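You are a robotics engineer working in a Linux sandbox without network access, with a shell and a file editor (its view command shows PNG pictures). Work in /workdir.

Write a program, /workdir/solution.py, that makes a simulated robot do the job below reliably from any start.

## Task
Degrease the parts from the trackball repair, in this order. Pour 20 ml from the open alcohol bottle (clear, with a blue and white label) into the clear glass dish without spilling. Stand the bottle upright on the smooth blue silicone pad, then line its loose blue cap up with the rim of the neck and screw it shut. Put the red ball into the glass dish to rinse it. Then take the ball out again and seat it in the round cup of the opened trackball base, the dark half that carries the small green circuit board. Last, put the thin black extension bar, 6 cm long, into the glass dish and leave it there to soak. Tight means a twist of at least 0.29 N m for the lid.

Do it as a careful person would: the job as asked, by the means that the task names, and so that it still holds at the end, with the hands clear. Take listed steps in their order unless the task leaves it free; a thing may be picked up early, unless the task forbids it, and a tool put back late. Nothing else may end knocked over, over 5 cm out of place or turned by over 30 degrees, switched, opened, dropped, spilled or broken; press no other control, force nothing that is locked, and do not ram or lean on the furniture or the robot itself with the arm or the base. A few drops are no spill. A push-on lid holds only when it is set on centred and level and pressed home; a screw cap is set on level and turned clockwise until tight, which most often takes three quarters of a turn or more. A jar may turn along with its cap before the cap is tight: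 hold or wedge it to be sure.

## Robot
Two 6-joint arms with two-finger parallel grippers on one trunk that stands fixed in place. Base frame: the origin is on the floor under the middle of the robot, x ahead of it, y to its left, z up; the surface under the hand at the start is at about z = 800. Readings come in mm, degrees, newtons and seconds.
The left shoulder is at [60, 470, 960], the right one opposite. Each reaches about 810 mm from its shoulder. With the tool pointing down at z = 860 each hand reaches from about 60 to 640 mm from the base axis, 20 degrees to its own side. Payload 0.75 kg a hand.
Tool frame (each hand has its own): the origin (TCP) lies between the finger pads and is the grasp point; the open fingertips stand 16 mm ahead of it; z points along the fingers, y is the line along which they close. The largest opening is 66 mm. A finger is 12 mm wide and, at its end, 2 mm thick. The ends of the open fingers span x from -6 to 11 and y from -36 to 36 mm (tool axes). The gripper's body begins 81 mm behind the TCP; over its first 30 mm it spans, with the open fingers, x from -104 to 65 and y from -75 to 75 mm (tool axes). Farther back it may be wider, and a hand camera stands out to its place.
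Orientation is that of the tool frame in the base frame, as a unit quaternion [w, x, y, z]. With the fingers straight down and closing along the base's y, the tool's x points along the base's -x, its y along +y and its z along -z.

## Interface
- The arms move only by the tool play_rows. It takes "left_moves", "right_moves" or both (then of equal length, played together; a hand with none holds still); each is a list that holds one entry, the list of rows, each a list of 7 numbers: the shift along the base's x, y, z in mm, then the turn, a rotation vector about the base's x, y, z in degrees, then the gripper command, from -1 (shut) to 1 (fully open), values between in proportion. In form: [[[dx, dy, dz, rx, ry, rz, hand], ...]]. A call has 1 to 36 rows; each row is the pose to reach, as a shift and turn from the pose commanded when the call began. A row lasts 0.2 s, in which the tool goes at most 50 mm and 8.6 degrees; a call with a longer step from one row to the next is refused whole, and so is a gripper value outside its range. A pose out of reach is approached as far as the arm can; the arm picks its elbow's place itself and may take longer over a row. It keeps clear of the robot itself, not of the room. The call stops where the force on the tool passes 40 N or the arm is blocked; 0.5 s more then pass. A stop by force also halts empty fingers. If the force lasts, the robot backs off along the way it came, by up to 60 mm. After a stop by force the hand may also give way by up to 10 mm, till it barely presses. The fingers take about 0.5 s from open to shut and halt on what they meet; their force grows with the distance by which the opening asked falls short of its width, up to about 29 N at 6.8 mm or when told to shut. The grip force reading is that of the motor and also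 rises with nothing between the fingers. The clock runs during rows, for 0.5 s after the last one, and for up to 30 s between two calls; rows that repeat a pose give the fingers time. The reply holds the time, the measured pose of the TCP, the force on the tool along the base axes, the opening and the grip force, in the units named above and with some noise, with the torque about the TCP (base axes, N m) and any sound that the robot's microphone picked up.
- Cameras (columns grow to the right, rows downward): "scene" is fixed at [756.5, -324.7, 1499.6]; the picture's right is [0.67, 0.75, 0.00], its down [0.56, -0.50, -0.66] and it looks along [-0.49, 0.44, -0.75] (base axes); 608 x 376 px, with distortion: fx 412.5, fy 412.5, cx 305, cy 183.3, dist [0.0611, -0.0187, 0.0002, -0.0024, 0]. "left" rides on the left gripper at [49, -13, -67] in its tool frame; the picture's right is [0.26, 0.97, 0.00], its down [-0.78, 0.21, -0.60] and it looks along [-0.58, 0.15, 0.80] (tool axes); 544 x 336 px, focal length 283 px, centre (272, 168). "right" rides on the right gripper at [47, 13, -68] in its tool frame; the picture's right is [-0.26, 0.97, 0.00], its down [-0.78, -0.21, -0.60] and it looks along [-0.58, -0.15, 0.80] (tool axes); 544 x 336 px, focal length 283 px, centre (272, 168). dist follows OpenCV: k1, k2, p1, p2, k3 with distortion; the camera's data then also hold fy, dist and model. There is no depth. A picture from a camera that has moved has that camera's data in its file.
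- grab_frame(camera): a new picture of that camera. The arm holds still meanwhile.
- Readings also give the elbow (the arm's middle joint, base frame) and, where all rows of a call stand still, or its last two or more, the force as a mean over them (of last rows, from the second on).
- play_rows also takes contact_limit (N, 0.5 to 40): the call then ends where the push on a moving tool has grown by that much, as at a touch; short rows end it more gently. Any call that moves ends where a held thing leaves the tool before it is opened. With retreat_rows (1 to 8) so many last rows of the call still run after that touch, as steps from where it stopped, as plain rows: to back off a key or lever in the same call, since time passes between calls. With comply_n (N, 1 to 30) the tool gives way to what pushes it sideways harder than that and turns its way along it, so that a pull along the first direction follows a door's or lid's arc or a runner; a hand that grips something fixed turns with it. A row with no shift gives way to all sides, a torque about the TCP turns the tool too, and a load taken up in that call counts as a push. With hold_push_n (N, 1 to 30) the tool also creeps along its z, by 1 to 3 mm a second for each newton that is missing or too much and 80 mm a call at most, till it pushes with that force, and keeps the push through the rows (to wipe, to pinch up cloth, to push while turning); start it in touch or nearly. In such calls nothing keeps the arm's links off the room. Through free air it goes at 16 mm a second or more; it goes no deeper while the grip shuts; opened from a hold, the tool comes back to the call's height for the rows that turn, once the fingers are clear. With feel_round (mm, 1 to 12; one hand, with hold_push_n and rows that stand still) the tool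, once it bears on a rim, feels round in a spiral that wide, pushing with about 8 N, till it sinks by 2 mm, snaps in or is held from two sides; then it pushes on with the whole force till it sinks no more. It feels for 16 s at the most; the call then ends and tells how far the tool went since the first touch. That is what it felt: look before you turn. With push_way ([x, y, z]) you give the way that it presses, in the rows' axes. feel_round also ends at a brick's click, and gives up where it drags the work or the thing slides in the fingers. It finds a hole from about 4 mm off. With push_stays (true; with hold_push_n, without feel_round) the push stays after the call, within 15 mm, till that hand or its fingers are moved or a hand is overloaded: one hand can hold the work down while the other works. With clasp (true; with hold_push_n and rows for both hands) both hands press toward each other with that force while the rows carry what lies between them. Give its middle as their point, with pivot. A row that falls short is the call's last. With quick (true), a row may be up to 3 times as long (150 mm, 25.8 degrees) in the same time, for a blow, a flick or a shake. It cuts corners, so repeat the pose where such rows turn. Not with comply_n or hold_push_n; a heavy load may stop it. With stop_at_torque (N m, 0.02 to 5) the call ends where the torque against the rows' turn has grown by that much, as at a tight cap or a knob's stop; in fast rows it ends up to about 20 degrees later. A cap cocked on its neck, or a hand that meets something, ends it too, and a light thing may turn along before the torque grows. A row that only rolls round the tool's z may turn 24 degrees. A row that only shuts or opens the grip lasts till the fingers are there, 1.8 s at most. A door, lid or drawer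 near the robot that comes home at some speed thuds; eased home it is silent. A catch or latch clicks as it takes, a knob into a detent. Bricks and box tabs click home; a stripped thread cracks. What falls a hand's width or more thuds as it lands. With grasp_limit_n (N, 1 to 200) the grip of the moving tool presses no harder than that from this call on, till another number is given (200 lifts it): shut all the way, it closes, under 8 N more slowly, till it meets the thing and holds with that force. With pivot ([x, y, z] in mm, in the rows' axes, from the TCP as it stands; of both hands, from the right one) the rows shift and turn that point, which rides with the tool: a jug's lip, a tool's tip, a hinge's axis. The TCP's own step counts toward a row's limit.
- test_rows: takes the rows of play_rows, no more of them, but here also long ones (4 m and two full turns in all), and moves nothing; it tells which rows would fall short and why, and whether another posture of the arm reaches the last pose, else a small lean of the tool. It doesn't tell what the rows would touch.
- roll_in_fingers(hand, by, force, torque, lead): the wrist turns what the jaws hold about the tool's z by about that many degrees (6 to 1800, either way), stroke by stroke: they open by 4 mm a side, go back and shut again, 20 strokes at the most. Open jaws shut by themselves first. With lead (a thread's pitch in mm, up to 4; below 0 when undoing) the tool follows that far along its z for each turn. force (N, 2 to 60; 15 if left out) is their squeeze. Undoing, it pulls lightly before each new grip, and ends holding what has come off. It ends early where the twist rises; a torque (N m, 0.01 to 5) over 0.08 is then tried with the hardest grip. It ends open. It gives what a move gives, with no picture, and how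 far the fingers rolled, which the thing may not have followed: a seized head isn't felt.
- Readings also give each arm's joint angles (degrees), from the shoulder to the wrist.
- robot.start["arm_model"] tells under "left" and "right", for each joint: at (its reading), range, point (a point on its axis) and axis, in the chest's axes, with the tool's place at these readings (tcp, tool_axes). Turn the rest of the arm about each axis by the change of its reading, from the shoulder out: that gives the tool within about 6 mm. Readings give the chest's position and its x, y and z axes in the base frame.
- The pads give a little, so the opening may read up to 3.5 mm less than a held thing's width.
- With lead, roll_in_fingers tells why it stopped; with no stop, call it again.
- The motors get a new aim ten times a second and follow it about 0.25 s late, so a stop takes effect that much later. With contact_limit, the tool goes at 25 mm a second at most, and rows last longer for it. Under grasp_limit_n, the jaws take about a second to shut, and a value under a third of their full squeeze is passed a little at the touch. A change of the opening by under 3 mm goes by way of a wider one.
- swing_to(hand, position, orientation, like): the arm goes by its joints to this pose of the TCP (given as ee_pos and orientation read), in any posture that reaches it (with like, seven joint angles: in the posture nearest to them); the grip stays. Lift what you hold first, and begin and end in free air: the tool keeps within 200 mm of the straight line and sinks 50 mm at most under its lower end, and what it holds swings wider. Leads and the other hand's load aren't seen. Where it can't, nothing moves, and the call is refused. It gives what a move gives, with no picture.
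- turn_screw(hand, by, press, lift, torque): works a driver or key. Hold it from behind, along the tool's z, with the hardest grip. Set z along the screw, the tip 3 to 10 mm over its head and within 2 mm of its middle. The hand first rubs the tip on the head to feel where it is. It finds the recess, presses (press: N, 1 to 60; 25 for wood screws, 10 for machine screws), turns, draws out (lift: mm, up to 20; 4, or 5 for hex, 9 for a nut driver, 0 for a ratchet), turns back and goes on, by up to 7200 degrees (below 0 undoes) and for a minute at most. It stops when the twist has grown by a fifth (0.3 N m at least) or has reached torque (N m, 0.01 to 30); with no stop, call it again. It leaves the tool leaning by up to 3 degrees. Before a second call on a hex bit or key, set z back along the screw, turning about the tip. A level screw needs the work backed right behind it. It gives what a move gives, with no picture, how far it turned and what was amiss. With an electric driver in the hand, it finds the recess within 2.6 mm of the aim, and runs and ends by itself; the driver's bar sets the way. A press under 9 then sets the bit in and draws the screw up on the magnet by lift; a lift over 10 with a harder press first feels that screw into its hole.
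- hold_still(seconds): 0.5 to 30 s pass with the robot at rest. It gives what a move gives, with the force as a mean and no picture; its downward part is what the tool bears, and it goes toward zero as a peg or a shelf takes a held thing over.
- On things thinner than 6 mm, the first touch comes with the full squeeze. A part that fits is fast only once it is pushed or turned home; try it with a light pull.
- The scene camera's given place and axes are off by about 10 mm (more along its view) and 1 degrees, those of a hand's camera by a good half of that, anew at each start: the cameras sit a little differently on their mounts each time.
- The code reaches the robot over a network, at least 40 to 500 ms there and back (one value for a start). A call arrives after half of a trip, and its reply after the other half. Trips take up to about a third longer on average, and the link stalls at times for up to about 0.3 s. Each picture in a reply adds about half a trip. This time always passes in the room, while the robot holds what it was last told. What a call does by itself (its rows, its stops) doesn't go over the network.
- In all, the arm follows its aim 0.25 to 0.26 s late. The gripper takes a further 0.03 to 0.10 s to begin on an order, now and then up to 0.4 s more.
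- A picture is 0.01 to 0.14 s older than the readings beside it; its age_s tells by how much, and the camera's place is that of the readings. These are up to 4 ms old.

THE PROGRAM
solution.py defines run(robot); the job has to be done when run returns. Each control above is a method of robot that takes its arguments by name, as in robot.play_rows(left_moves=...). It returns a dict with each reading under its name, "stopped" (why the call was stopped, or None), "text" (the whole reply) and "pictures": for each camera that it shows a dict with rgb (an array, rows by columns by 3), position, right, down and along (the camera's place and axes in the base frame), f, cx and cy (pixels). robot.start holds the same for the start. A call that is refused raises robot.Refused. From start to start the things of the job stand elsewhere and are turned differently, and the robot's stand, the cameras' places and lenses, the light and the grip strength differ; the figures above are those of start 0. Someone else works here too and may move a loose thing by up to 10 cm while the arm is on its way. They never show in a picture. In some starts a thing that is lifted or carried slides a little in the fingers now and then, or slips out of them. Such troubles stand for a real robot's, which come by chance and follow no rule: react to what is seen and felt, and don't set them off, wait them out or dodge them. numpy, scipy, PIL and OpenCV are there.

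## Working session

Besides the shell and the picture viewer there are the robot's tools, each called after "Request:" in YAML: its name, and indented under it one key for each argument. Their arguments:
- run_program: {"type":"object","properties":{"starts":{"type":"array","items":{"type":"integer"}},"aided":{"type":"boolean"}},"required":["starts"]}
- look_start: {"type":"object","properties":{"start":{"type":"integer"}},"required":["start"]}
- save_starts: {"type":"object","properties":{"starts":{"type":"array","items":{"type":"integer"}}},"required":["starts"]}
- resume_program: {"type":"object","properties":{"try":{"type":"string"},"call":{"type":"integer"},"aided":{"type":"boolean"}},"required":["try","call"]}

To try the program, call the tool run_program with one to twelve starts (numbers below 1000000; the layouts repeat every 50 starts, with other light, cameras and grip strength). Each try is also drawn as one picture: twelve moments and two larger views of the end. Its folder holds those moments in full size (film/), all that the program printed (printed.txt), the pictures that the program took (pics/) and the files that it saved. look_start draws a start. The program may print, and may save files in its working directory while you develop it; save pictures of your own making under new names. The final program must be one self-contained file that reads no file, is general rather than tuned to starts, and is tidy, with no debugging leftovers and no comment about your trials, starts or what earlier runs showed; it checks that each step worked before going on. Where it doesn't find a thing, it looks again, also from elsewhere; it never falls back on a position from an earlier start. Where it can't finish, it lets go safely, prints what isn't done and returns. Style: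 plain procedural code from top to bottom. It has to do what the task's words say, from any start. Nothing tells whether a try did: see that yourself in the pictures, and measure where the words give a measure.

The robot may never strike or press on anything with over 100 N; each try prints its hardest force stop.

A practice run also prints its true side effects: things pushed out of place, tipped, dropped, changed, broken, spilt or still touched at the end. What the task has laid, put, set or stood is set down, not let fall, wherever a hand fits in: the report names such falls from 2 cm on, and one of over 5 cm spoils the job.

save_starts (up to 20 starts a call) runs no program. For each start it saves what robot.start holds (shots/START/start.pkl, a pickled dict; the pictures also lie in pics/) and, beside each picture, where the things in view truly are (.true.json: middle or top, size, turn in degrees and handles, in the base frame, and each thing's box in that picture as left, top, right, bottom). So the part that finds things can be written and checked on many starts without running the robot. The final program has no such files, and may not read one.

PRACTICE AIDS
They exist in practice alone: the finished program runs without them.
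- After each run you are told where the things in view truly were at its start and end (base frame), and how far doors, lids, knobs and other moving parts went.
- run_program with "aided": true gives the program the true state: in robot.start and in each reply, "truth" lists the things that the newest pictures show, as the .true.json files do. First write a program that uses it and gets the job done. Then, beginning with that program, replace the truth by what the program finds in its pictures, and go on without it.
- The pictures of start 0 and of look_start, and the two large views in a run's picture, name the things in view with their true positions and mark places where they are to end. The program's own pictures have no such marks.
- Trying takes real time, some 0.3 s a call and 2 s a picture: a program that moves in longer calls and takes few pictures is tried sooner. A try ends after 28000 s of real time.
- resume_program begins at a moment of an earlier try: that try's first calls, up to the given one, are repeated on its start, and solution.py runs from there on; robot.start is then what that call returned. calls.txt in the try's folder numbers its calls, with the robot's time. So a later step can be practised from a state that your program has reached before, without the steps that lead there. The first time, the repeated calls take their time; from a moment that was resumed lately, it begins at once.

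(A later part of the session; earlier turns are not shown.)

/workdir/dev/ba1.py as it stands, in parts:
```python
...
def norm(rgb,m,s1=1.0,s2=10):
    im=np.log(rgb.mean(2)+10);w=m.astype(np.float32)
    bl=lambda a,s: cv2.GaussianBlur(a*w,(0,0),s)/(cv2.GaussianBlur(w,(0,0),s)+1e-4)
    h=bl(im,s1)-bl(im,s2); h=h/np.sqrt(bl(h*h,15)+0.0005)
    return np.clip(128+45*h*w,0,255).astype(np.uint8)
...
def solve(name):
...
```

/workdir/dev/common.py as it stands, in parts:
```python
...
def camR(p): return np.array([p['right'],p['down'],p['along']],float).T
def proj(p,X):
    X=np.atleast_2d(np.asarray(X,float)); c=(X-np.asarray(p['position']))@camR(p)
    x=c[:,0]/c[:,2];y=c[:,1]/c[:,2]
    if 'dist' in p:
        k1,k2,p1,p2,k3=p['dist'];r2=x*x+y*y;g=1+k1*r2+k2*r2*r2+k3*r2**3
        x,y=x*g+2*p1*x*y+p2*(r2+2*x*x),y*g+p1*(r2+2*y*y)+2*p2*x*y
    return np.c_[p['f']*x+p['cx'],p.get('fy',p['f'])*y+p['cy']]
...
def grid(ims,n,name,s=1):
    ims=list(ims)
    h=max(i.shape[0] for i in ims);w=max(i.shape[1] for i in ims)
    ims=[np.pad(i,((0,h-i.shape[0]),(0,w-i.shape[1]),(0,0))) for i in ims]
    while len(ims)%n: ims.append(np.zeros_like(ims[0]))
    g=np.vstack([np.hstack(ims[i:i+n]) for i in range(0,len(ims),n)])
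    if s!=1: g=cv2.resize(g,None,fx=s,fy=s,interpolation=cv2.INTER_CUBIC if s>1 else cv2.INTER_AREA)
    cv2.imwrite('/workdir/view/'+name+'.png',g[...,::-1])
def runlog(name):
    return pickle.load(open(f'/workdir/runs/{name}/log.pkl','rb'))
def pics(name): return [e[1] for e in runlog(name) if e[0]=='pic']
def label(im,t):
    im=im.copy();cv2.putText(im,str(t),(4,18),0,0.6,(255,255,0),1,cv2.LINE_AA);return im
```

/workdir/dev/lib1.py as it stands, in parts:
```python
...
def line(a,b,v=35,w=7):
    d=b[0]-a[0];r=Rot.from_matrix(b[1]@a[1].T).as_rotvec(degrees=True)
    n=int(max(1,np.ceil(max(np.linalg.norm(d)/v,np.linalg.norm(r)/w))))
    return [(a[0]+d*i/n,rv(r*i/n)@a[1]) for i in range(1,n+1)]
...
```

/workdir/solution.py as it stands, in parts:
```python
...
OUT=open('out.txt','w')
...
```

View /workdir/view/a.png

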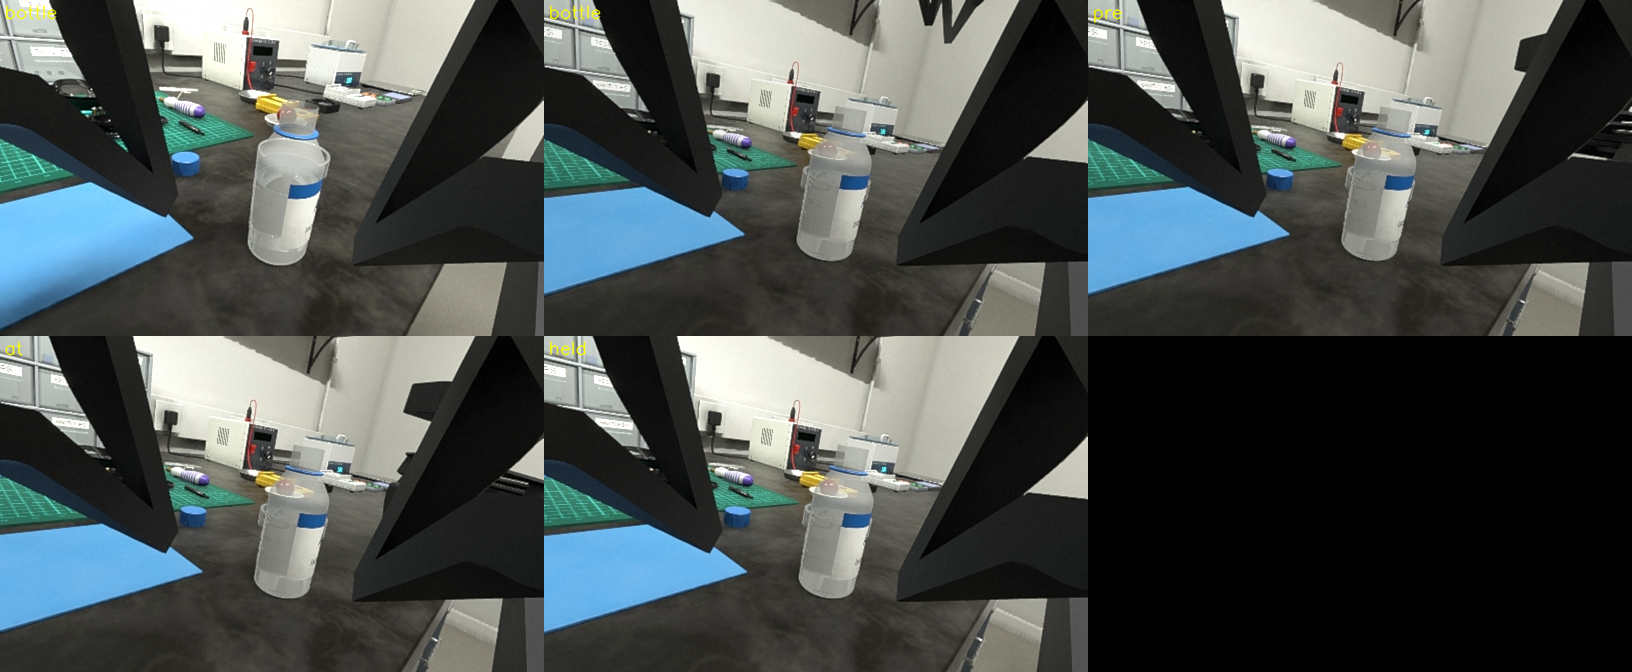

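```bash
cd /workdir/dev; python3 -c "
from common import *
for e in runlog('006_start0')[:16]:
    if e[0]=='play_rows':
        s='left' if 'left_moves' in e[1] else 'right';r=e[2]
        print(s,len(e[1][s+'_moves'][0]),np.round(e[1][s+'_moves'][0][-1]),r['time_s'],r[s+'_ee_pos'],r[s+'_joint angles'],r[s+'_wrist_force'],[ (k,v) for k,v in r.items() if 'reach' in k or 'stopped in' in k])
"; cd ../runs/006_start0/film; ls; python3 -c "
import cv2,glob,numpy as np
f=sorted(glob.glob('*.png'));ims=[cv2.imread(x) for x in f[2:6]];cv2.imwrite('/workdir/view/a.png',np.vstack([np.hstack(ims[:2]),np.hstack(ims[2:])]))"
```

```text
left 11 [ -59.  -23. -129.  -14.  -28.  -63.    1.] 3.0 [269.0, 109.7, 897.2] [60.1, 4.7, 0.0, 122.2, -0.9, 25.6, -4.0] [5.8, -9.1, -0.8] []
left 4 [-23.  38. -28. -20.  -9.  -0.   1.] 5.0 [254.0, 130.1, 881.1] [59.8, 1.0, 0.0, 137.1, 19.8, 3.0, -24.7] [5.3, -12.0, -4.9] [('left hand out of reach, approached as far as the arm can', "row 3 (row 3: the arm can't take that pose from this posture; short by 10.0 mm and 4.0 degrees)")]
right 13 [-85. 183. -90.  31. -53.  63.   1.] 8.6 [293.2, -36.5, 955.0] [62.1, 6.0, 0.0, 119.9, -35.3, 1.8, 36.1] [-1.2, 1.6, 3.8] [('right hand out of reach, approached as far as the arm can', "row 12 (row 12: the arm can't take that pose from this posture; short by 7.0 mm and 3.0 degrees)")]
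right 4 [  38.  -25. -116.   -8.  -16.   -8.    1.] 10.2 [293.7, -36.7, 953.3] [62.1, 6.2, 0.0, 120.0, -42.1, 1.7, 42.4] [-1.2, -1.7, 1.8] [('right hand out of reach, approached as far as the arm can', "row 1 (row 1: the arm can't take that pose from this posture; short by 29.0 mm and 4.0 degrees)")]
right 8 [ -99. -137. -195.  -42.   25.    6.    1.] 12.5 [228.6, -124.5, 829.3] [63.0, 11.1, 0.0, 128.3, 5.8, 19.3, -6.9] [1.5, 0.5, 3.4] [('right hand out of reach, approached as far as the arm can', "row 6 (row 6: the arm would meet the robot's body; short by 27.0 mm and 5.0 degrees)")]
right 27 [ 86. 217. 215.  50.  -6.  -6.   1.] 19.6 [314.0, 88.4, 1034.7] [62.4, 18.9, 0.0, 94.8, 108.0, 10.1, -93.5] [-4.0, -12.0, 3.3] []
right 22 [   5. -205. -163.  -50.  -20.   -2.    1.] 24.8 [318.2, -114.4, 870.5] [60.8, 11.2, 0.0, 124.4, -57.9, 17.9, 39.2] [4.8, 7.1, -3.7] []
right 18 [-141.    5. -160.   -1.   41.   -6.    1.] 27.4 [263.8, -113.2, 816.2] [62.3, 15.9, 0.0, 126.0, -18.2, 13.1, 12.3] [1.8, -10.2, 22.0] [('right hand out of reach, approached as far as the arm can', "row 9 (row 9: the arm would meet the robot's body; short by 8.0 mm and 1.0 degrees)")]
right 11 [-45. 106. -41.  31.  12.   1.   1.] 28.8 [263.9, -113.6, 815.6] [61.7, 15.9, 0.0, 126.4, -14.9, 12.1, 8.6] [-1.0, -3.1, 1.2] [('right hand out of reach, approached as far as the arm can', "row 1 (row 1: the arm would meet the robot's body; short by 5.0 mm and 2.0 degrees)"), ('stopped in row 2 (right hand)', 'the force on the tool passed its limit at 47 N (the readings are from after the stop); the commanded pose is now the measured one')]
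00_0s.png
01_5s.png
02_12s.png
03_12s.png
04_20s.png
05_25s.png
06_32s.png
07_40s.png
08_45s.png
09_45s.png
10_50s.png
11_55s.png
```

View /workdir/view/a.png

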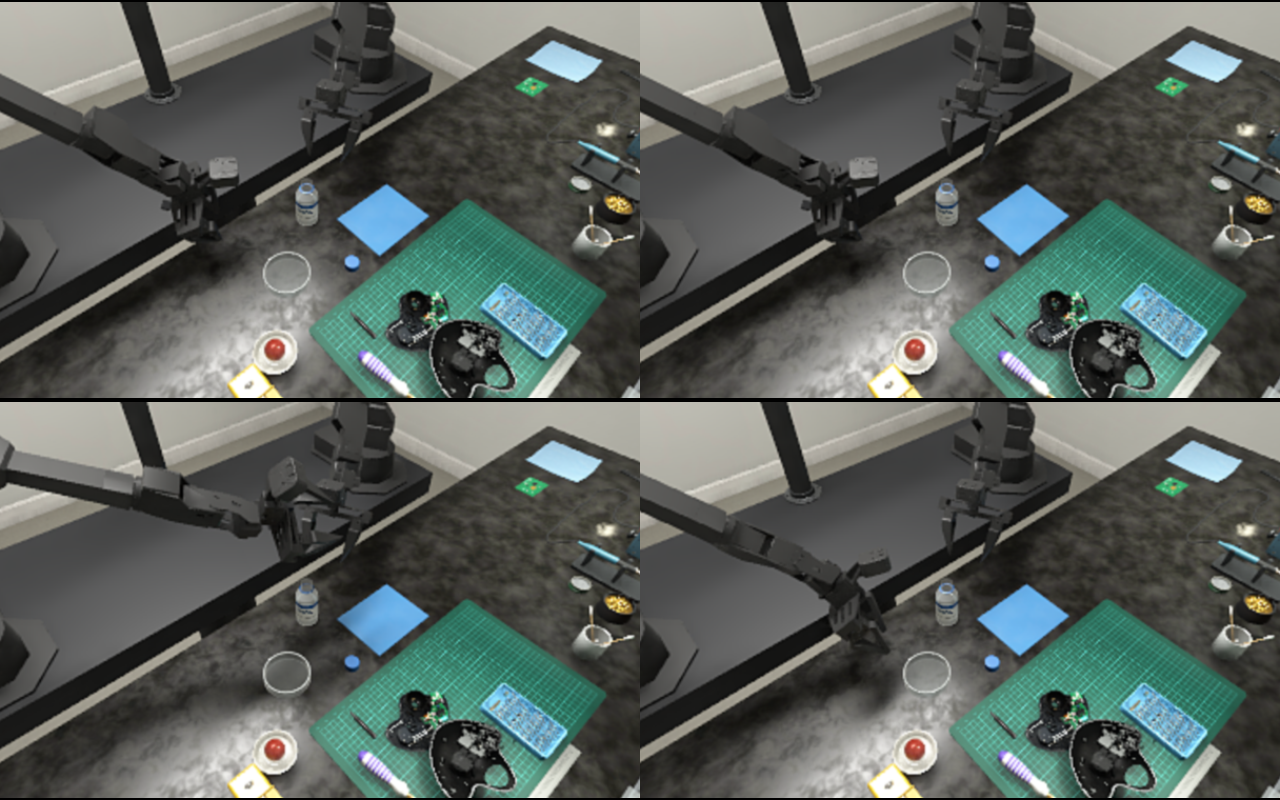

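```bash
cd /workdir/dev; python3 -c "
from common import *
P=[p for p in pics('006_start0') if p['cam']=='left']
a=P[0]['rgb'][::-1,::-1][85:275,230:350];b=np.mean([p['rgb'] for p in P[3:]],0).astype(np.uint8)[::-1,::-1][85:275,230:350]
grid([a,b],2,'a',5)"
```

```text
(no output)
```

View /workdir/view/a.png

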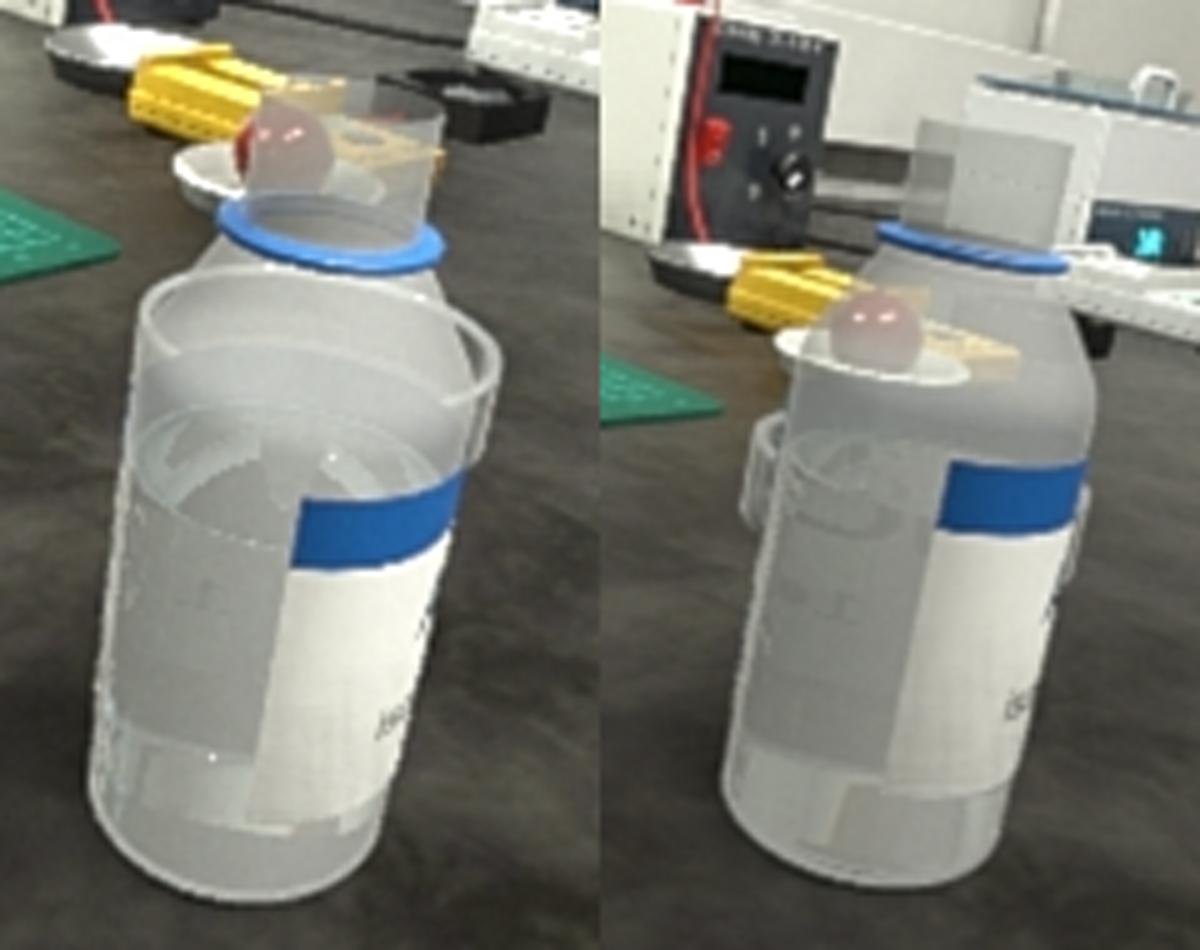

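```bash
mkdir -p /workdir/src; cd /workdir/src; cat > p1_motion.py <<'EOF'
"""Degrease the trackball parts: pour, cap the bottle, rinse and seat the ball, soak the bar.

Lengths are in mm and angles in degrees. A pose is a pair (position, axes), the axes being the
columns of a rotation matrix in the base frame.
"""
import cv2
import numpy as np
from scipy.optimize import least_squares
from scipy.spatial.transform import Rotation

# ---------------------------------------------------------------- the arms

SIDES = ("left", "right")
SHOULDER = {"left": np.array([60.0, 470, 960]), "right": np.array([60.0, -470, 960])}
JOINT_SIGN = {"left": np.array([-1.0, 1, 1, -1, 1, -1]), "right": np.ones(6)}
UPPER_ARM, FOREARM, HAND = np.array([59.55, 0, 300]), 300.0, 199.7
FRICTION_LAG = np.array([0.18, 0.95, 0.55, 0.4, 0.4, 0.28])  # a joint rests this far behind its aim
OPENING = 66.0
UP = np.array([0.0, 0, 1])

state = {}


class Trouble(Exception):
    """A step did not work and cannot be mended."""


def turn(vector):
    return Rotation.from_rotvec(np.asarray(vector, float), degrees=True).as_matrix()


def turn_between(a, b):
    return Rotation.from_matrix(b @ a.T).as_rotvec(degrees=True)


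def about_y(angle):
    c, s = np.cos(np.radians(angle)), np.sin(np.radians(angle))
    return np.array([[c, 0, s], [0, 1, 0], [-s, 0, c]])


def about_z(angle):
    c, s = np.cos(np.radians(angle)), np.sin(np.radians(angle))
    return np.array([[c, -s, 0], [s, c, 0], [0, 0, 1]])


def length(v):
    return np.linalg.norm(v, axis=-1)


def unit(v):
    return v / np.linalg.norm(v, axis=-1, keepdims=True)


def at_height(point, z):
    return np.array([point[0], point[1], z], float)


def bearing(side, point):
    return np.degrees(np.arctan2(point[1] - SHOULDER[side][1], point[0] - SHOULDER[side][0]))


def facing(yaw, lean=0.0, roll=0.0):
    """Tool axes: fingers leaning from straight down toward the heading yaw, camera beneath."""
    return about_z(yaw) @ about_y(180 - lean) @ about_z(roll)


def linkage(side, q):
    """The tool's pose at joint angles q, and its shift and turn for one degree of each joint."""
    waist = about_z(q[0])
    forearm = waist @ about_y(q[1] + q[2]) @ about_z(q[3])
    axes = forearm @ about_y(q[4]) @ about_z(q[5])
    elbow = SHOULDER[side] + waist @ about_y(q[1]) @ UPPER_ARM
    wrist = elbow + FOREARM * forearm[:, 2]
    place = wrist + HAND * axes[:, 2]
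    hinges = np.array([UP, waist[:, 1], waist[:, 1], forearm[:, 2], forearm[:, 1], axes[:, 2]])
    levers = place - np.array([SHOULDER[side], SHOULDER[side], elbow, wrist, wrist, wrist])
    return place, axes, np.hstack([np.radians(np.cross(hinges, levers)), hinges]).T


def joints_for(side, place, axes, bend=1):
    """Joint angles for a pose, the wrist bent down (1) or up (-1); None if out of reach."""
    wrist = place - HAND * axes[:, 2] - SHOULDER[side]
    span, upper = length(wrist), length(UPPER_ARM)
    if not 130 < span < upper + FOREARM:
        return None
    slope = np.arctan2(length(wrist[:2]), wrist[2])
    shoulder = slope - np.arccos((upper**2 + span**2 - FOREARM**2) / (2 * upper * span))
    shoulder -= np.arctan2(UPPER_ARM[0], UPPER_ARM[2])
    forearm = slope + np.arccos((FOREARM**2 + span**2 - upper**2) / (2 * FOREARM * span))
    waist = np.arctan2(wrist[1], wrist[0])
    w = (about_z(np.degrees(waist)) @ about_y(np.degrees(forearm))).T @ axes
    return np.degrees([waist, shoulder, forearm - shoulder, np.arctan2(bend * w[1, 2], bend * w[0, 2]),
                       bend * np.arccos(np.clip(w[2, 2], -1, 1)), np.arctan2(bend * w[2, 1], -bend * w[2, 0])])


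def joints_near(side, place, axes, q):
    """Joint angles for a pose that lies close to the posture q."""
    weight = np.array([1, 1, 1, 3.5, 3.5, 3.5])
    for _ in range(5):
        p, r, slopes = linkage(side, q)
        slopes = slopes * weight[:, None]
        miss = np.r_[place - p, turn_between(r, axes)] * weight
        q = q + np.linalg.solve(slopes.T @ slopes + 0.01 * np.eye(6), slopes.T @ miss)
    return q


def reachable(side, place, axes, bend=1):
    q = joints_for(side, place, axes, bend)
    return (q is not None and -95 < q[1] < 66 and 30 < q[2] < 168 and abs(q[3]) < 110
            and 9 < abs(q[4]) and -100 < q[4] < 121 and abs(q[5]) < 168)


def read_pose(side):
    w, x, y, z = state["reading"][side + "_orientation"]
    return np.array(state["reading"][side + "_ee_pos"], float), Rotation.from_quat([x, y, z, w]).as_matrix()


def read_joints(side):
    q = np.delete(np.array(state["reading"][side + "_joint angles"], float), 2) * JOINT_SIGN[side]
    return joints_near(side, *read_pose(side), q)


def tool_pose(side):
    """Where the tool really is: the readings corrected by the arm's calibration."""
    fit = state["fit"][side]
    place, axes, _ = linkage(side, read_joints(side) + fit[:6])
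    return place + fit[6:9], axes


def gap(side):
    return state["reading"][side + "_finger_gap"]


def order(name, **arguments):
    reply = getattr(state["robot"], name)(**arguments)
    if "time_s" in reply:
        state["reading"] = reply
    return reply


def fell_short(reply):
    return any("out of reach" in key for key in reply)


def play(side, aims, **options):
    """Send the motors through a list of aims (poses as they are read). False if cut short."""
    for first in range(0, len(aims), 36):
        place, axes = state["aim"][side]
        grip = 2 * state["opening"][side] / OPENING - 1
        rows = [[*map(float, p - place), *map(float, turn_between(axes, r)), float(grip)]
                for p, r in aims[first:first + 36]]
        reply = order("play_rows", **{side + "_moves": [rows]}, **options)
        if reply["stopped"] or fell_short(reply):
            state["aim"][side] = read_pose(side)
            return False
        state["aim"][side] = aims[first:first + 36][-1]
    return True


def follow(side, path, speed=35.0, spin=7.0, rest=0, keep_lag=False, **options):
    """Move through postures (joint angles as read), leading each joint by its friction lag."""
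    q = read_joints(side)
    last = state["aim"][side]
    lag = joints_near(side, *last, q) - q
    if not keep_lag:
        lag = np.clip(lag, -FRICTION_LAG, FRICTION_LAG)
    aims = []
    for posture in path:
        way = np.sign(posture - q)
        lag = lag + way * np.maximum(FRICTION_LAG - way * lag, 0) * np.minimum(abs(posture - q) / 0.2, 1)
        q = posture
        aim = linkage(side, q + lag)[:2]
        shift, twist = aim[0] - last[0], turn_between(last[1], aim[1])
        parts = int(max(length(shift) / min(48, speed + 20), length(twist) / min(8.4, spin + 3))) + 1
        aims += [(last[0] + shift * k / parts, turn(twist * k / parts) @ last[1]) for k in range(1, parts + 1)]
        last = aim
    return play(side, aims + [last] * rest, **options)


def glide(side, poses, speed=35.0, spin=7.0, **options):
    """Move the real tool along straight lines through poses; speed and spin are per row."""
    fit = state["fit"][side]
    q = read_joints(side) + fit[:6]
    place, axes = tool_pose(side)
    path = []
    for goal, goal_axes in poses:
        shift, twist = goal - place, turn_between(axes, goal_axes)
        parts = int(max(length(shift) / speed, length(twist) / spin)) + 1
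        for k in range(1, parts + 1):
            q = joints_near(side, place + shift * k / parts - fit[6:9], turn(twist * k / parts) @ axes, q)
            path.append(q - fit[:6])
        place, axes = goal, goal_axes
    return follow(side, path, speed, spin, **options)


def settle(side, place, axes, within=1.5, tries=4):
    """Nudge the tool until it really is at a pose close by."""
    for attempt in range(tries):
        p, r = tool_pose(side)
        if length(place - p) < within and length(turn_between(r, axes)) < 0.5 * within:
            break
        glide(side, [(place, axes)], speed=15, keep_lag=attempt > 0)


def swing(side, place, axes, bend=1):
    """Move through free air by the joints; this can also bend the wrist the other way."""
    fit = state["fit"][side]
    q = joints_for(side, place - fit[6:9], axes, bend)
    if q is None:
        raise Trouble("a place is out of the %s arm's reach" % side)
    q = q - fit[:6]
    aim = linkage(side, q)[:2]
    x, y, z, w = map(float, Rotation.from_matrix(aim[1]).as_quat())
    reply = order("swing_to", hand=side, position=aim[0].tolist(), orientation=[w, x, y, z],
                  like=np.insert(q * JOINT_SIGN[side], 2, 0).tolist())
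    state["aim"][side] = read_pose(side) if reply["stopped"] else aim


def set_opening(side, opening, rows=2, **options):
    state["opening"][side] = float(np.clip(opening, 0, OPENING))
    play(side, [state["aim"][side]] * rows, **options)


def begin(robot):
    state.clear()
    state.update(robot=robot, reading=robot.start, opening={side: OPENING for side in SIDES},
                 fit={side: np.zeros(15) for side in SIDES})
    state["aim"] = {side: read_pose(side) for side in SIDES}

EOF
cat > ../dev/hooks.py <<'EOF'

# ======================= development hooks =======================
import pickle, time, traceback
LOG=[];OUT=open('out.txt','w')
def say(*a): print(*a,file=OUT,flush=True)
def f(v,fm='%.1f'): return '['+' '.join(fm%x for x in np.ravel(v))+']'
_order=order
def order(name,**kw):
    r=_order(name,**kw)
    if r.get('truth'):
        for t in r['truth']: TRUTH[t['name']+('_top' if 'top' in t else '')]=t
    NCALL[0]+=1
    if name=='grab_frame':
        cam=kw['camera'];p=dict(r['pictures'][cam]);p.update(cam=cam,tag=TAG[0],truth=r.get('truth'),call=NCALL[0],
            read={k:v for k,v in state['reading'].items() if k not in('pictures','truth','text')},fit={s:v.copy() for s,v in state['fit'].items()})
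        LOG.append(('pic',p))
    else: LOG.append((name,kw,{k:v for k,v in r.items() if k!='pictures'}))
    extra={k:v for k,v in r.items() if not (k.startswith(('left_','right_','chest')) or 'joints allow' in k or k in('stopped','text','truth','pictures','time_s','taken','stops so far'))}
    if r['stopped'] or extra: say('  !!',NCALL[0],name,r['stopped'] or '',extra)
    return r
TRUTH={};TAG=[''];NCALL=[0]
def snap(cam,tag=''):
    TAG[0]=tag;order('grab_frame',camera=cam);TAG[0]=''
def tc(n): t=TRUTH[n];return np.array(t.get('centre') or t['top'],float)
def tell(*names):
    for n in names: say('  T',NCALL[0],state['reading']['time_s'],{k:v for k,v in TRUTH.get(n,{}).items() if k not in('size','box')})
def where(side,p=None,R=None,tag=''):
    a,B=tool_pose(side);q=read_joints(side)
    say('  @',NCALL[0],tag,side,f(a),*(['err',f(a-p),f(turn_between(R,B))] if p is not None else []),'q',f(q,'%.0f'),'lag',f(joints_near(side,*state['aim'][side],q)-q,'%.2f'),'F',f(state['reading'][side+'_wrist_force']),'gap',gap(side))
CAL0={'left':np.array([0.57, -0.22, 0.38, -1.81, -0.92, -2.65, -1.29, 1.41, 0.75, -5.6, -2.3, -9.17, -0.08, -0.21, -0.0]),
 'right':np.array([-1.03, -0.61, 0.71, 3.33, -1.79, 1.77, -2.62, -1.5, 2.23, 1.57, 7.61, 2.64, -0.11, -0.51, 0.03])}
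_run=globals().get('run')
def run(robot):
    LOG.append(('start',robot.start))
    for t in robot.start.get('truth') or []: TRUTH[t['name']+('_top' if 'top' in t else '')]=t
    try:
        if 'exp' in globals(): begin(robot);exp(robot)
        else: _run(robot)
    except Exception: say(traceback.format_exc());print('EXCEPTION',traceback.format_exc()[-200:])
    finally: pickle.dump(LOG,open('log.pkl','wb'))
EOF
cd ../dev; cat > e3.py <<'EOF'
def exp(robot):
    state['fit']=CAL0
    b=tc('alcohol bottle');d=tc('glass dish')
    R=facing(bearing('right',b),70);g=at_height(b,865)
    # gripper portraits
    p=np.array([400,-60,1030.]);swing('right',p,facing(20,0));where('right',p,facing(20,0))
    p=np.array([330,150,1040.]);swing('left',p,facing(-70,35));where('left',p,facing(-70,35));snap('left','grip')
    p=np.array([400,-60,930.]);glide('right',[(p,facing(20,0))]);where('right',p,facing(20,0));snap('left','grip')
    glide('right',[(p,facing(-70,0))]);where('right',p,facing(-70,0));snap('left','grip')
    p=np.array([310,230,960.]);swing('left',p,facing(-70,35));snap('left','grip')
    p=np.array([400,-60,930.]);glide('right',[(p,facing(20,0))]);snap('left','grip')
    glide('right',[(p+[0,-60,70],facing(20,0))])
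    p=g-70*R[:,2]+[0,0,30];swing('right',p,R,-1);where('right',p,R);snap('right','pre')
    p=at_height(g-60*R[:,2],868);glide('right',[(p,R)]);where('right',p,R);snap('right','pre')
    glide('right',[(g,R)],12);where('right',g,R);settle('right',g,R);where('right',g,R);snap('right','at');snap('left','at');tell('alcohol bottle')
    set_opening('right',0);where('right',g,R);tell('alcohol bottle');snap('right','held')
    p=g+[0,0,45];glide('right',[(p,R)],15);where('right',p,R);tell('alcohol bottle');snap('right','held');snap('left','held')
    a=bearing('right',d)+5;R0=facing(a,70);u=-about_z(a)[:,1]
    lip=R0.T@(u*11+[0,0,43]);ax=np.cross(UP,u)
    def at(t):
        Q=turn(ax*t)@R0;h=max(872,845+108*np.cos(np.radians(t)));return at_height(d,h)-u*12-Q@lip,Q
    glide('right',[at(0)],20);where('right',*at(0))
    p=at_height(d,905)+[10,120,0];swing('left',p,facing(-95,35));snap('left','obs')
    glide('right',[at(t) for t in (15,30,45)],20,4)
    for t in (55,60,64,68,72,76,80):
        glide('right',[at(t)],10,1.5);settle('right',*at(t));where('right',*at(t),tag=t)
        tell('alcohol bottle');snap('left','t%d'%t);snap('right','t%d'%t)
    snap('scene')
    glide('right',[at(t) for t in (60,45,30,15,0)],20,4);snap('left','after');snap('right','after');tell('alcohol bottle','glass dish')
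EOF
cat ../src/p1_motion.py hooks.py e3.py > ../solution.py
```

```text
(no output)
```

Request:
run_program:
  starts: [0]
  aided: true

```text
start 0: the program ran to its end; ended at 88 s after 77 calls; force stops 0; side effects: alcohol is still touched; picture: runs/007_start0/film.png
truly, at the start (base frame, mm): alcohol bottle middle [317.0, 31.0, 854.0], turned 1.0 degrees; glass dish middle [400.0, -87.0, 811.0], turned -70.0 degrees; blue silicone pad top [420.0, 150.0, 803.0], turned -90.0 degrees; red trackball ball middle [500.0, -190.0, 824.0], turned -90.0 degrees; trackball's ball cup top [591.0, 45.0, 807.0], turned -90.0 degrees; black extension bar middle [558.0, -50.0, 807.0], turned -90.0 degrees; blue silicone pad middle [420.0, 150.0, 801.0], turned -90.0 degrees; small white dish middle [500.0, -190.0, 810.0], turned -90.0 degrees; battery test button middle [512.0, -250.0, 819.0], slid to -0.0 (shut 0.0, open 2.0); lid middle [460.0, 20.0, 808.0], turned -90.0 degrees; battery tester middle [550.0, -250.0, 816.0], turned -90.0 degrees; cooling fan rotor middle [560.0, -390.0, 810.0], turned to -0.0 degrees (shut 0.0, open 360.0); small cooling fan middle [560.0, -390.0, 809.0], turned -90.0 degrees; grey and purple screwdriver middle [645.0, -84.0, 814.0], turned 97.0 degrees; trackball base middle [614.0, 29.0, 814.0], turned -90.0 degrees; steel screw dish middle [665.0, -285.0, 809.0], turned -90.0 degrees
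truly, at the end (base frame, mm): alcohol bottle middle [377.0, -78.0, 883.0], turned -14.0 degrees; glass dish middle [400.0, -87.0, 811.0], turned -70.0 degrees; blue silicone pad top [420.0, 150.0, 803.0], turned -90.0 degrees; red trackball ball middle [500.0, -190.0, 824.0], turned -90.0 degrees; trackball's ball cup top [591.0, 45.0, 807.0], turned -90.0 degrees; black extension bar middle [558.0, -50.0, 807.0], turned -90.0 degrees; lid middle [460.0, 20.0, 808.0], turned -90.0 degrees; blue silicone pad middle [420.0, 150.0, 801.0], turned -90.0 degrees; small white dish middle [500.0, -190.0, 810.0], turned -90.0 degrees; trackball base middle [614.0, 29.0, 814.0], turned -90.0 degrees; battery test button middle [512.0, -250.0, 819.0], slid to -0.0 (shut 0.0, open 2.0); battery tester middle [550.0, -250.0, 816.0], turned -90.0 degrees; green grid mat middle [651.0, 99.0, 801.0], turned -90.0 degrees; grey and purple screwdriver middle [645.0, -84.0, 814.0], turned 97.0 degrees; scroll wheel middle [702.0, 68.0, 821.0], turned to 0.0 degrees (shut 0.0, open 360.0); trackball top shell middle [713.0, 26.0, 820.0], turned -90.0 degrees
truly, parts that move: battery test button slides from 0 (shut) to 2 (open) mm: -0 at the start, -0 to -0 on the way, -0 at the end; cooling fan rotor turns from 0 (shut) to 360 (open) degrees: -0 at the start, -0 to -0 on the way, -0 at the end; scroll wheel turns from 0 (shut) to 360 (open) degrees: 0 at the start, 0 to 0 on the way, 0 at the end; crocodile clip jaw turns from 0 (shut) to 24 (open) degrees: -0 at the start, -0 to -0 on the way, -0 at the end
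```

```bash
cd /workdir/dev; R=$(ls ../runs|tail -1); cat ../runs/$R/out.txt | cut -c1-250 | sed "s/'name': 'alcohol bottle', //"; python3 -c "
from common import *
P=pics('$R')
grid([label(p['rgb'][::-1,::-1],p['tag']) for p in P if p['cam']=='left'][1:16],3,'a')
grid([label(p['rgb'][::-1,::-1],p['tag']) for p in P if p['cam']=='right'][1:15],3,'b')
"
```

```text
  @ 1  right [401.1 -61.3 1022.9] err [1.1 -1.3 -7.1] [-0.6 0.6 -0.2] q [51 44 29 -3 109 28] lag [0.21 -0.33 -0.80 -0.09 0.25 -0.04] F [-17.5 -21.9 -9.2] gap 65.9
  @ 2  left [330.7 148.3 1027.3] err [0.7 -1.7 -12.7] [1.6 1.4 -0.1] q [-43 -5 108 -18 49 39] lag [0.22 -1.81 0.23 -0.50 -0.42 0.47] F [9.6 -10.9 2.7] gap 65.9
  @ 4  right [400.5 -61.5 912.3] err [0.5 -1.5 -17.7] [-1.8 1.1 -0.2] q [51 42 54 -4 87 29] lag [0.22 -2.79 1.09 0.06 -0.81 -0.31] F [15.0 17.5 1.1] gap 65.9
  @ 6  right [399.3 -62.3 909.5] err [-0.7 -2.3 -20.5] [-1.6 1.2 0.1] q [51 42 55 -3 86 118] lag [0.15 -2.83 -0.03 -0.15 0.05 0.38] F [13.0 16.3 -1.1] gap 65.9
  @ 13  right [288.0 -29.9 898.8] err [1.0 -2.4 -20.1] [-2.1 1.5 -0.2] q [63 19 128 -4 -33 -1] lag [0.32 -2.26 0.21 0.43 -0.53 -0.62] F [7.1 11.5 -9.2] gap 65.9
  @ 15  right [290.3 -21.8 859.0] err [-1.0 -2.7 -9.0] [-1.4 0.5 -0.2] q [64 28 126 -3 -41 -2] lag [0.06 0.26 -0.69 -0.20 -1.06 0.23] F [-2.8 -8.6 7.4] gap 65.9
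  @ 17  right [313.2 28.2 852.0] err [-3.8 -2.8 -13.0] [-1.5 0.9 0.2] q [64 34 113 -4 -34 -1] lag [-0.22 -0.02 -0.91 -0.31 0.02 0.09] F [-6.2 -10.3 5.0] gap 65.9
  @ 21  right [316.2 30.1 863.4] err [-0.8 -0.9 -1.6] [-0.3 -0.0 0.3] q [64 33 113 -4 -35 -1] lag [0.25 -2.52 -0.75 0.12 0.36 -0.41] F [0.1 -0.3 -10.7] gap 65.9
  T 23 29.3 {'centre': [314.0, 32.0, 854.0], 'yaw': -5.0, 'tilt': 0, 'foot_top_z': [800.0, 908.0]}
  @ 24  right [314.2 31.3 864.4] err [-2.8 0.3 -0.6] [-0.5 -0.2 0.8] q [64 33 113 -5 -34 -1] lag [0.11 -2.36 -0.71 0.58 0.09 -0.41] F [-0.6 2.2 -3.3] gap 41.0
  T 24 32.0 {'centre': [313.0, 32.0, 854.0], 'yaw': -4.0, 'tilt': 0, 'foot_top_z': [800.0, 908.0]}
  @ 26  right [314.9 27.6 890.0] err [-2.1 -3.4 -20.0] [-2.0 1.0 0.2] q [64 28 114 -4 -28 -1] lag [0.07 -2.69 -0.61 0.76 0.24 -0.40] F [0.9 5.0 -12.2] gap 41.0
  T 26 34.0 {'centre': [314.0, 28.0, 880.0], 'yaw': -5.0, 'tilt': 2, 'foot_top_z': [825.0, 935.0]}
  @ 29  right [380.1 -73.7 894.2] err [-1.5 -0.5 -15.8] [-1.5 1.4 0.3] q [50 22 125 -10 -33 3] lag [-0.15 -2.70 0.77 0.24 -0.85 -0.29] F [7.5 10.5 -9.5] gap 41.0
  @ 36 55 right [356.6 -55.6 890.2] err [-0.4 -0.5 -1.1] [0.0 0.0 0.1] q [46 29 125 -34 -53 68] lag [0.29 -2.73 0.16 0.48 0.37 -0.13] F [9.2 7.3 -13.0] gap 41.0
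  T 36 48.0 {'centre': [350.0, -51.0, 883.0], 'yaw': 0.0, 'tilt': 56, 'foot_top_z': [829.0, 937.0]}
  @ 41 60 right [356.4 -54.7 886.6] err [0.4 -0.4 -0.5] [-0.0 0.0 0.1] q [46 31 124 -35 -56 73] lag [0.35 -2.28 -0.54 0.67 -0.21 -0.37] F [-0.8 -0.7 -12.8] gap 41.0
  T 41 52.4 {'centre': [350.0, -50.0, 880.0], 'yaw': 3.0, 'tilt': 61, 'foot_top_z': [828.0, 931.0]}
  @ 47 64 right [355.8 -54.3 883.2] err [0.3 -0.3 -0.1] [0.0 -0.2 0.0] q [45 32 124 -35 -59 76] lag [0.26 -2.57 -0.68 0.49 0.35 0.13] F [-0.5 -2.9 -11.4] gap 41.0
  T 47 57.7 {'centre': [349.0, -49.0, 877.0], 'yaw': 7.0, 'tilt': 65, 'foot_top_z': [828.0, 926.0]}
  @ 53 68 right [355.7 -54.2 878.6] err [0.6 -0.5 -0.9] [0.1 0.1 0.1] q [45 34 123 -35 -61 79] lag [0.30 -2.66 -0.33 0.63 -0.32 -0.04] F [0.3 -0.8 -9.2] gap 41.0
  T 53 63.2 {'centre': [348.0, -49.0, 873.0], 'yaw': 12.0, 'tilt': 69, 'foot_top_z': [826.0, 919.0]}
  @ 60 72 right [356.2 -54.2 876.5] err [1.3 -0.7 0.9] [0.1 0.0 -0.2] q [45 35 123 -35 -63 83] lag [0.33 -2.42 -0.53 0.47 -0.12 -0.38] F [1.4 -1.8 -10.9] gap 41.0
  T 60 70.1 {'centre': [349.0, -49.0, 871.0], 'yaw': 17.0, 'tilt': 73, 'foot_top_z': [828.0, 915.0]}
  @ 66 76 right [355.5 -53.5 872.7] err [0.8 -0.1 0.4] [-0.2 -0.6 -0.2] q [45 37 123 -35 -66 85] lag [0.94 0.45 0.11 -0.30 -0.58 1.00] F [6.9 -0.4 9.9] gap 41.0
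  T 66 75.5 {'centre': [348.0, -48.0, 868.0], 'yaw': 23.0, 'tilt': 76, 'foot_top_z': [826.0, 909.0]}
  @ 71 80 right [355.0 -54.2 874.1] err [0.2 -0.7 -1.2] [-0.2 0.3 -0.2] q [44 37 123 -35 -67 90] lag [0.76 -1.02 0.27 -0.27 -0.40 0.99] F [7.6 1.2 -1.2] gap 41.0
  T 71 80.1 {'centre': [347.0, -49.0, 870.0], 'yaw': 31.0, 'tilt': 81, 'foot_top_z': [833.0, 907.0]}
  T 77 86.7 {'centre': [377.0, -78.0, 883.0], 'yaw': -14.0, 'tilt': 2, 'foot_top_z': [828.0, 938.0]}
  T 77 86.7 {'name': 'glass dish', 'centre': [400.0, -87.0, 811.0], 'yaw': -70.0, 'tilt': 0, 'foot_top_z': [800.0, 822.0]}
```

View /workdir/view/a.png

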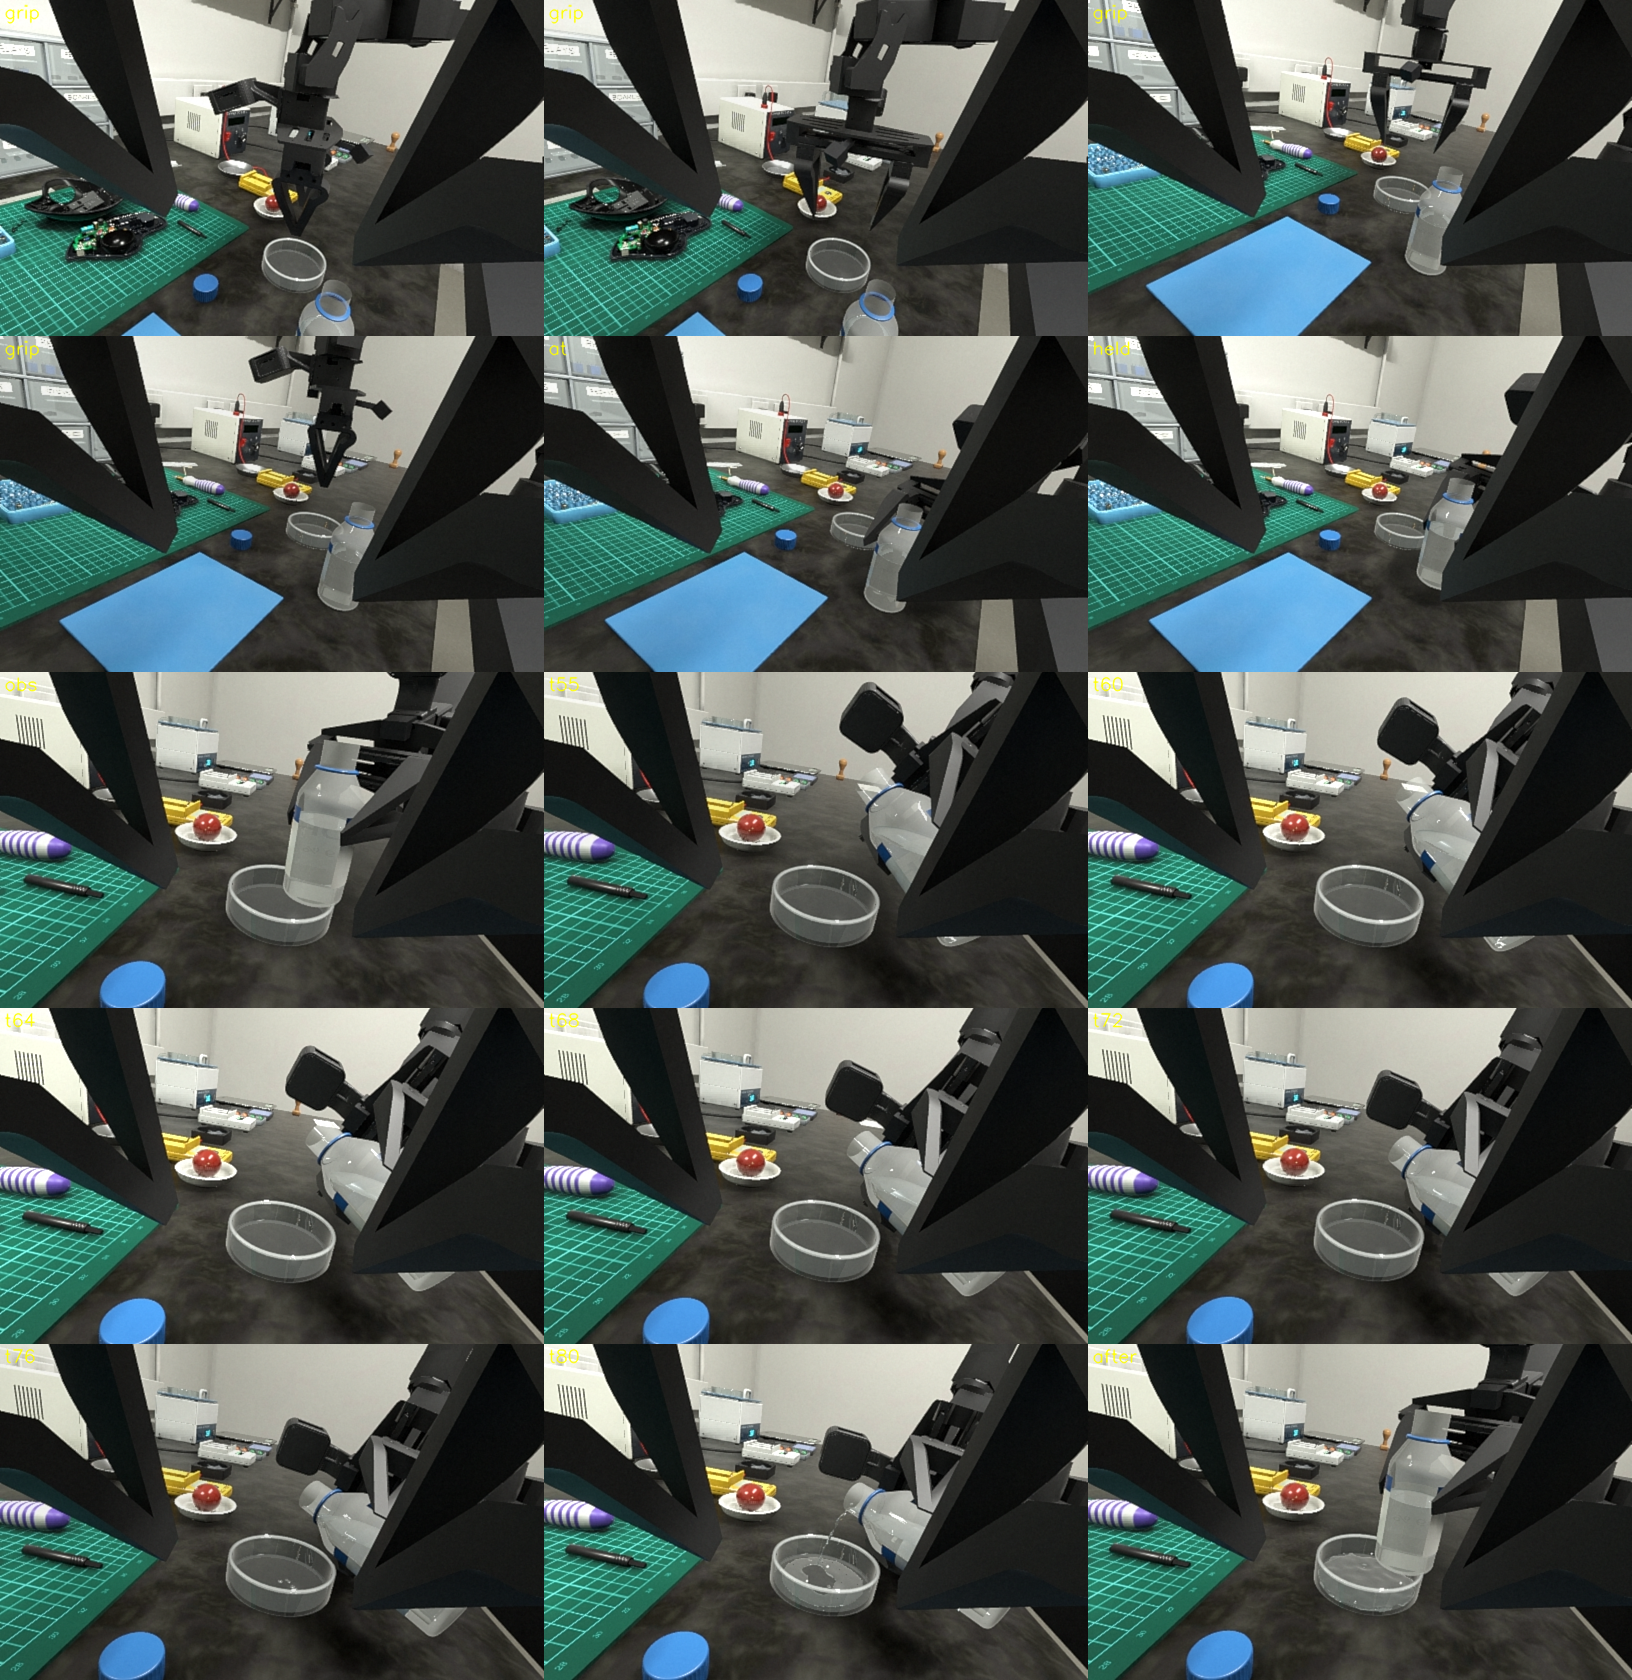

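```bash
cd /workdir/dev; cat >> common.py <<'EOF'
import sys; sys.path.insert(0,'/workdir/src')
np.set_printoptions(linewidth=200,suppress=True,precision=2)
import p1_motion as M1
def calcam(p,fit=None):
    s=p['cam'];M1.state['reading']=p['read'];M1.state['fit']=fit or p['fit'];F=M1.state['fit'][s]
    a,A=M1.read_pose(s);b,B=M1.tool_pose(s)
    q=dict(p);q['position']=b+B@(A.T@(p['position']-a)+F[9:12]);q['right'],q['down'],q['along']=(B@M1.turn(F[12:15])@A.T@camR(p)).T
    q['tool']=(b,B);return q
def sample(p,X,interp=cv2.INTER_CUBIC):
    uv=(proj(p,X.reshape(-1,3))-.5).reshape(*X.shape[:-1],2).astype(np.float32)
    return cv2.remap(p['rgb'],uv[...,0],uv[...,1],interp)
def billboard(p,foot,up=(0,0,1),k=7,w=30,h0=-8,h1=116,ticks=True):
    up=np.array(up,float);s=np.cross(foot-p['position'],up);s/=np.linalg.norm(s)
    hs=np.arange(h1,h0,-1/k);ws=np.arange(-w,w,1/k)
    im=sample(p,foot+hs[:,None,None]*up+ws[None,:,None]*s)
    if ticks:
        for h in range(0,h1,10):
            y=int((h1-h)*k);cv2.putText(im,str(h),(0,y),0,.45,(255,255,0))
            for x in range(-20,21,10): cv2.drawMarker(im,(int((x+w)*k),y),(255,0,0),0,7)
    return im
def unwrap(p,foot,up=(0,0,1),k=7,r=21.,h0=-8,h1=116):
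    up=np.array(up,float);s=np.cross(foot-p['position'],up);s/=np.linalg.norm(s);n=np.cross(s,up)
    hs=np.arange(h1,h0,-1/k);a=np.arcsin(np.arange(-20,20,1/k)/21)
    im=sample(p,foot+hs[:,None,None]*up+r*(np.sin(a)[None,:,None]*s+np.cos(a)[None,:,None]*n))
    for h in range(0,h1,10):
        y=int((h1-h)*k);cv2.putText(im,str(h),(0,y),0,.45,(255,255,0));cv2.line(im,(0,y),(40,y),(255,0,0))
    return im
EOF
python3 -c "
from common import *
CAL0=pics('007_start0')[0]['fit']
P6=[calcam(p,CAL0) for p in pics('006_start0') if p['cam']=='left']
P={p['tag']:calcam(p) for p in pics('007_start0') if p['cam']=='left'}
ims=[billboard(P6[3],np.array([317,31,800.])),unwrap(P6[3],np.array([317,31,800.]))]
for t in ('obs','after'):
    p=P[t];b=[x for x in p['truth'] if x['name']=='alcohol bottle'][0];print(b)
    ft=np.array(b['centre'])-[0,0,54]
    ims+=[billboard(p,ft),unwrap(p,ft)]
cv2.imwrite('../view/a.png',np.hstack(ims)[...,::-1])
"
```

```text
{'name': 'alcohol bottle', 'centre': [379.0, -74.0, 884.0], 'size': [44.0, 44.0, 108.0], 'yaw': -14.0, 'tilt': 2, 'foot_top_z': [829.0, 939.0]}
{'name': 'alcohol bottle', 'centre': [377.0, -78.0, 883.0], 'size': [44.0, 44.0, 108.0], 'yaw': -14.0, 'tilt': 2, 'foot_top_z': [828.0, 938.0]}
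```

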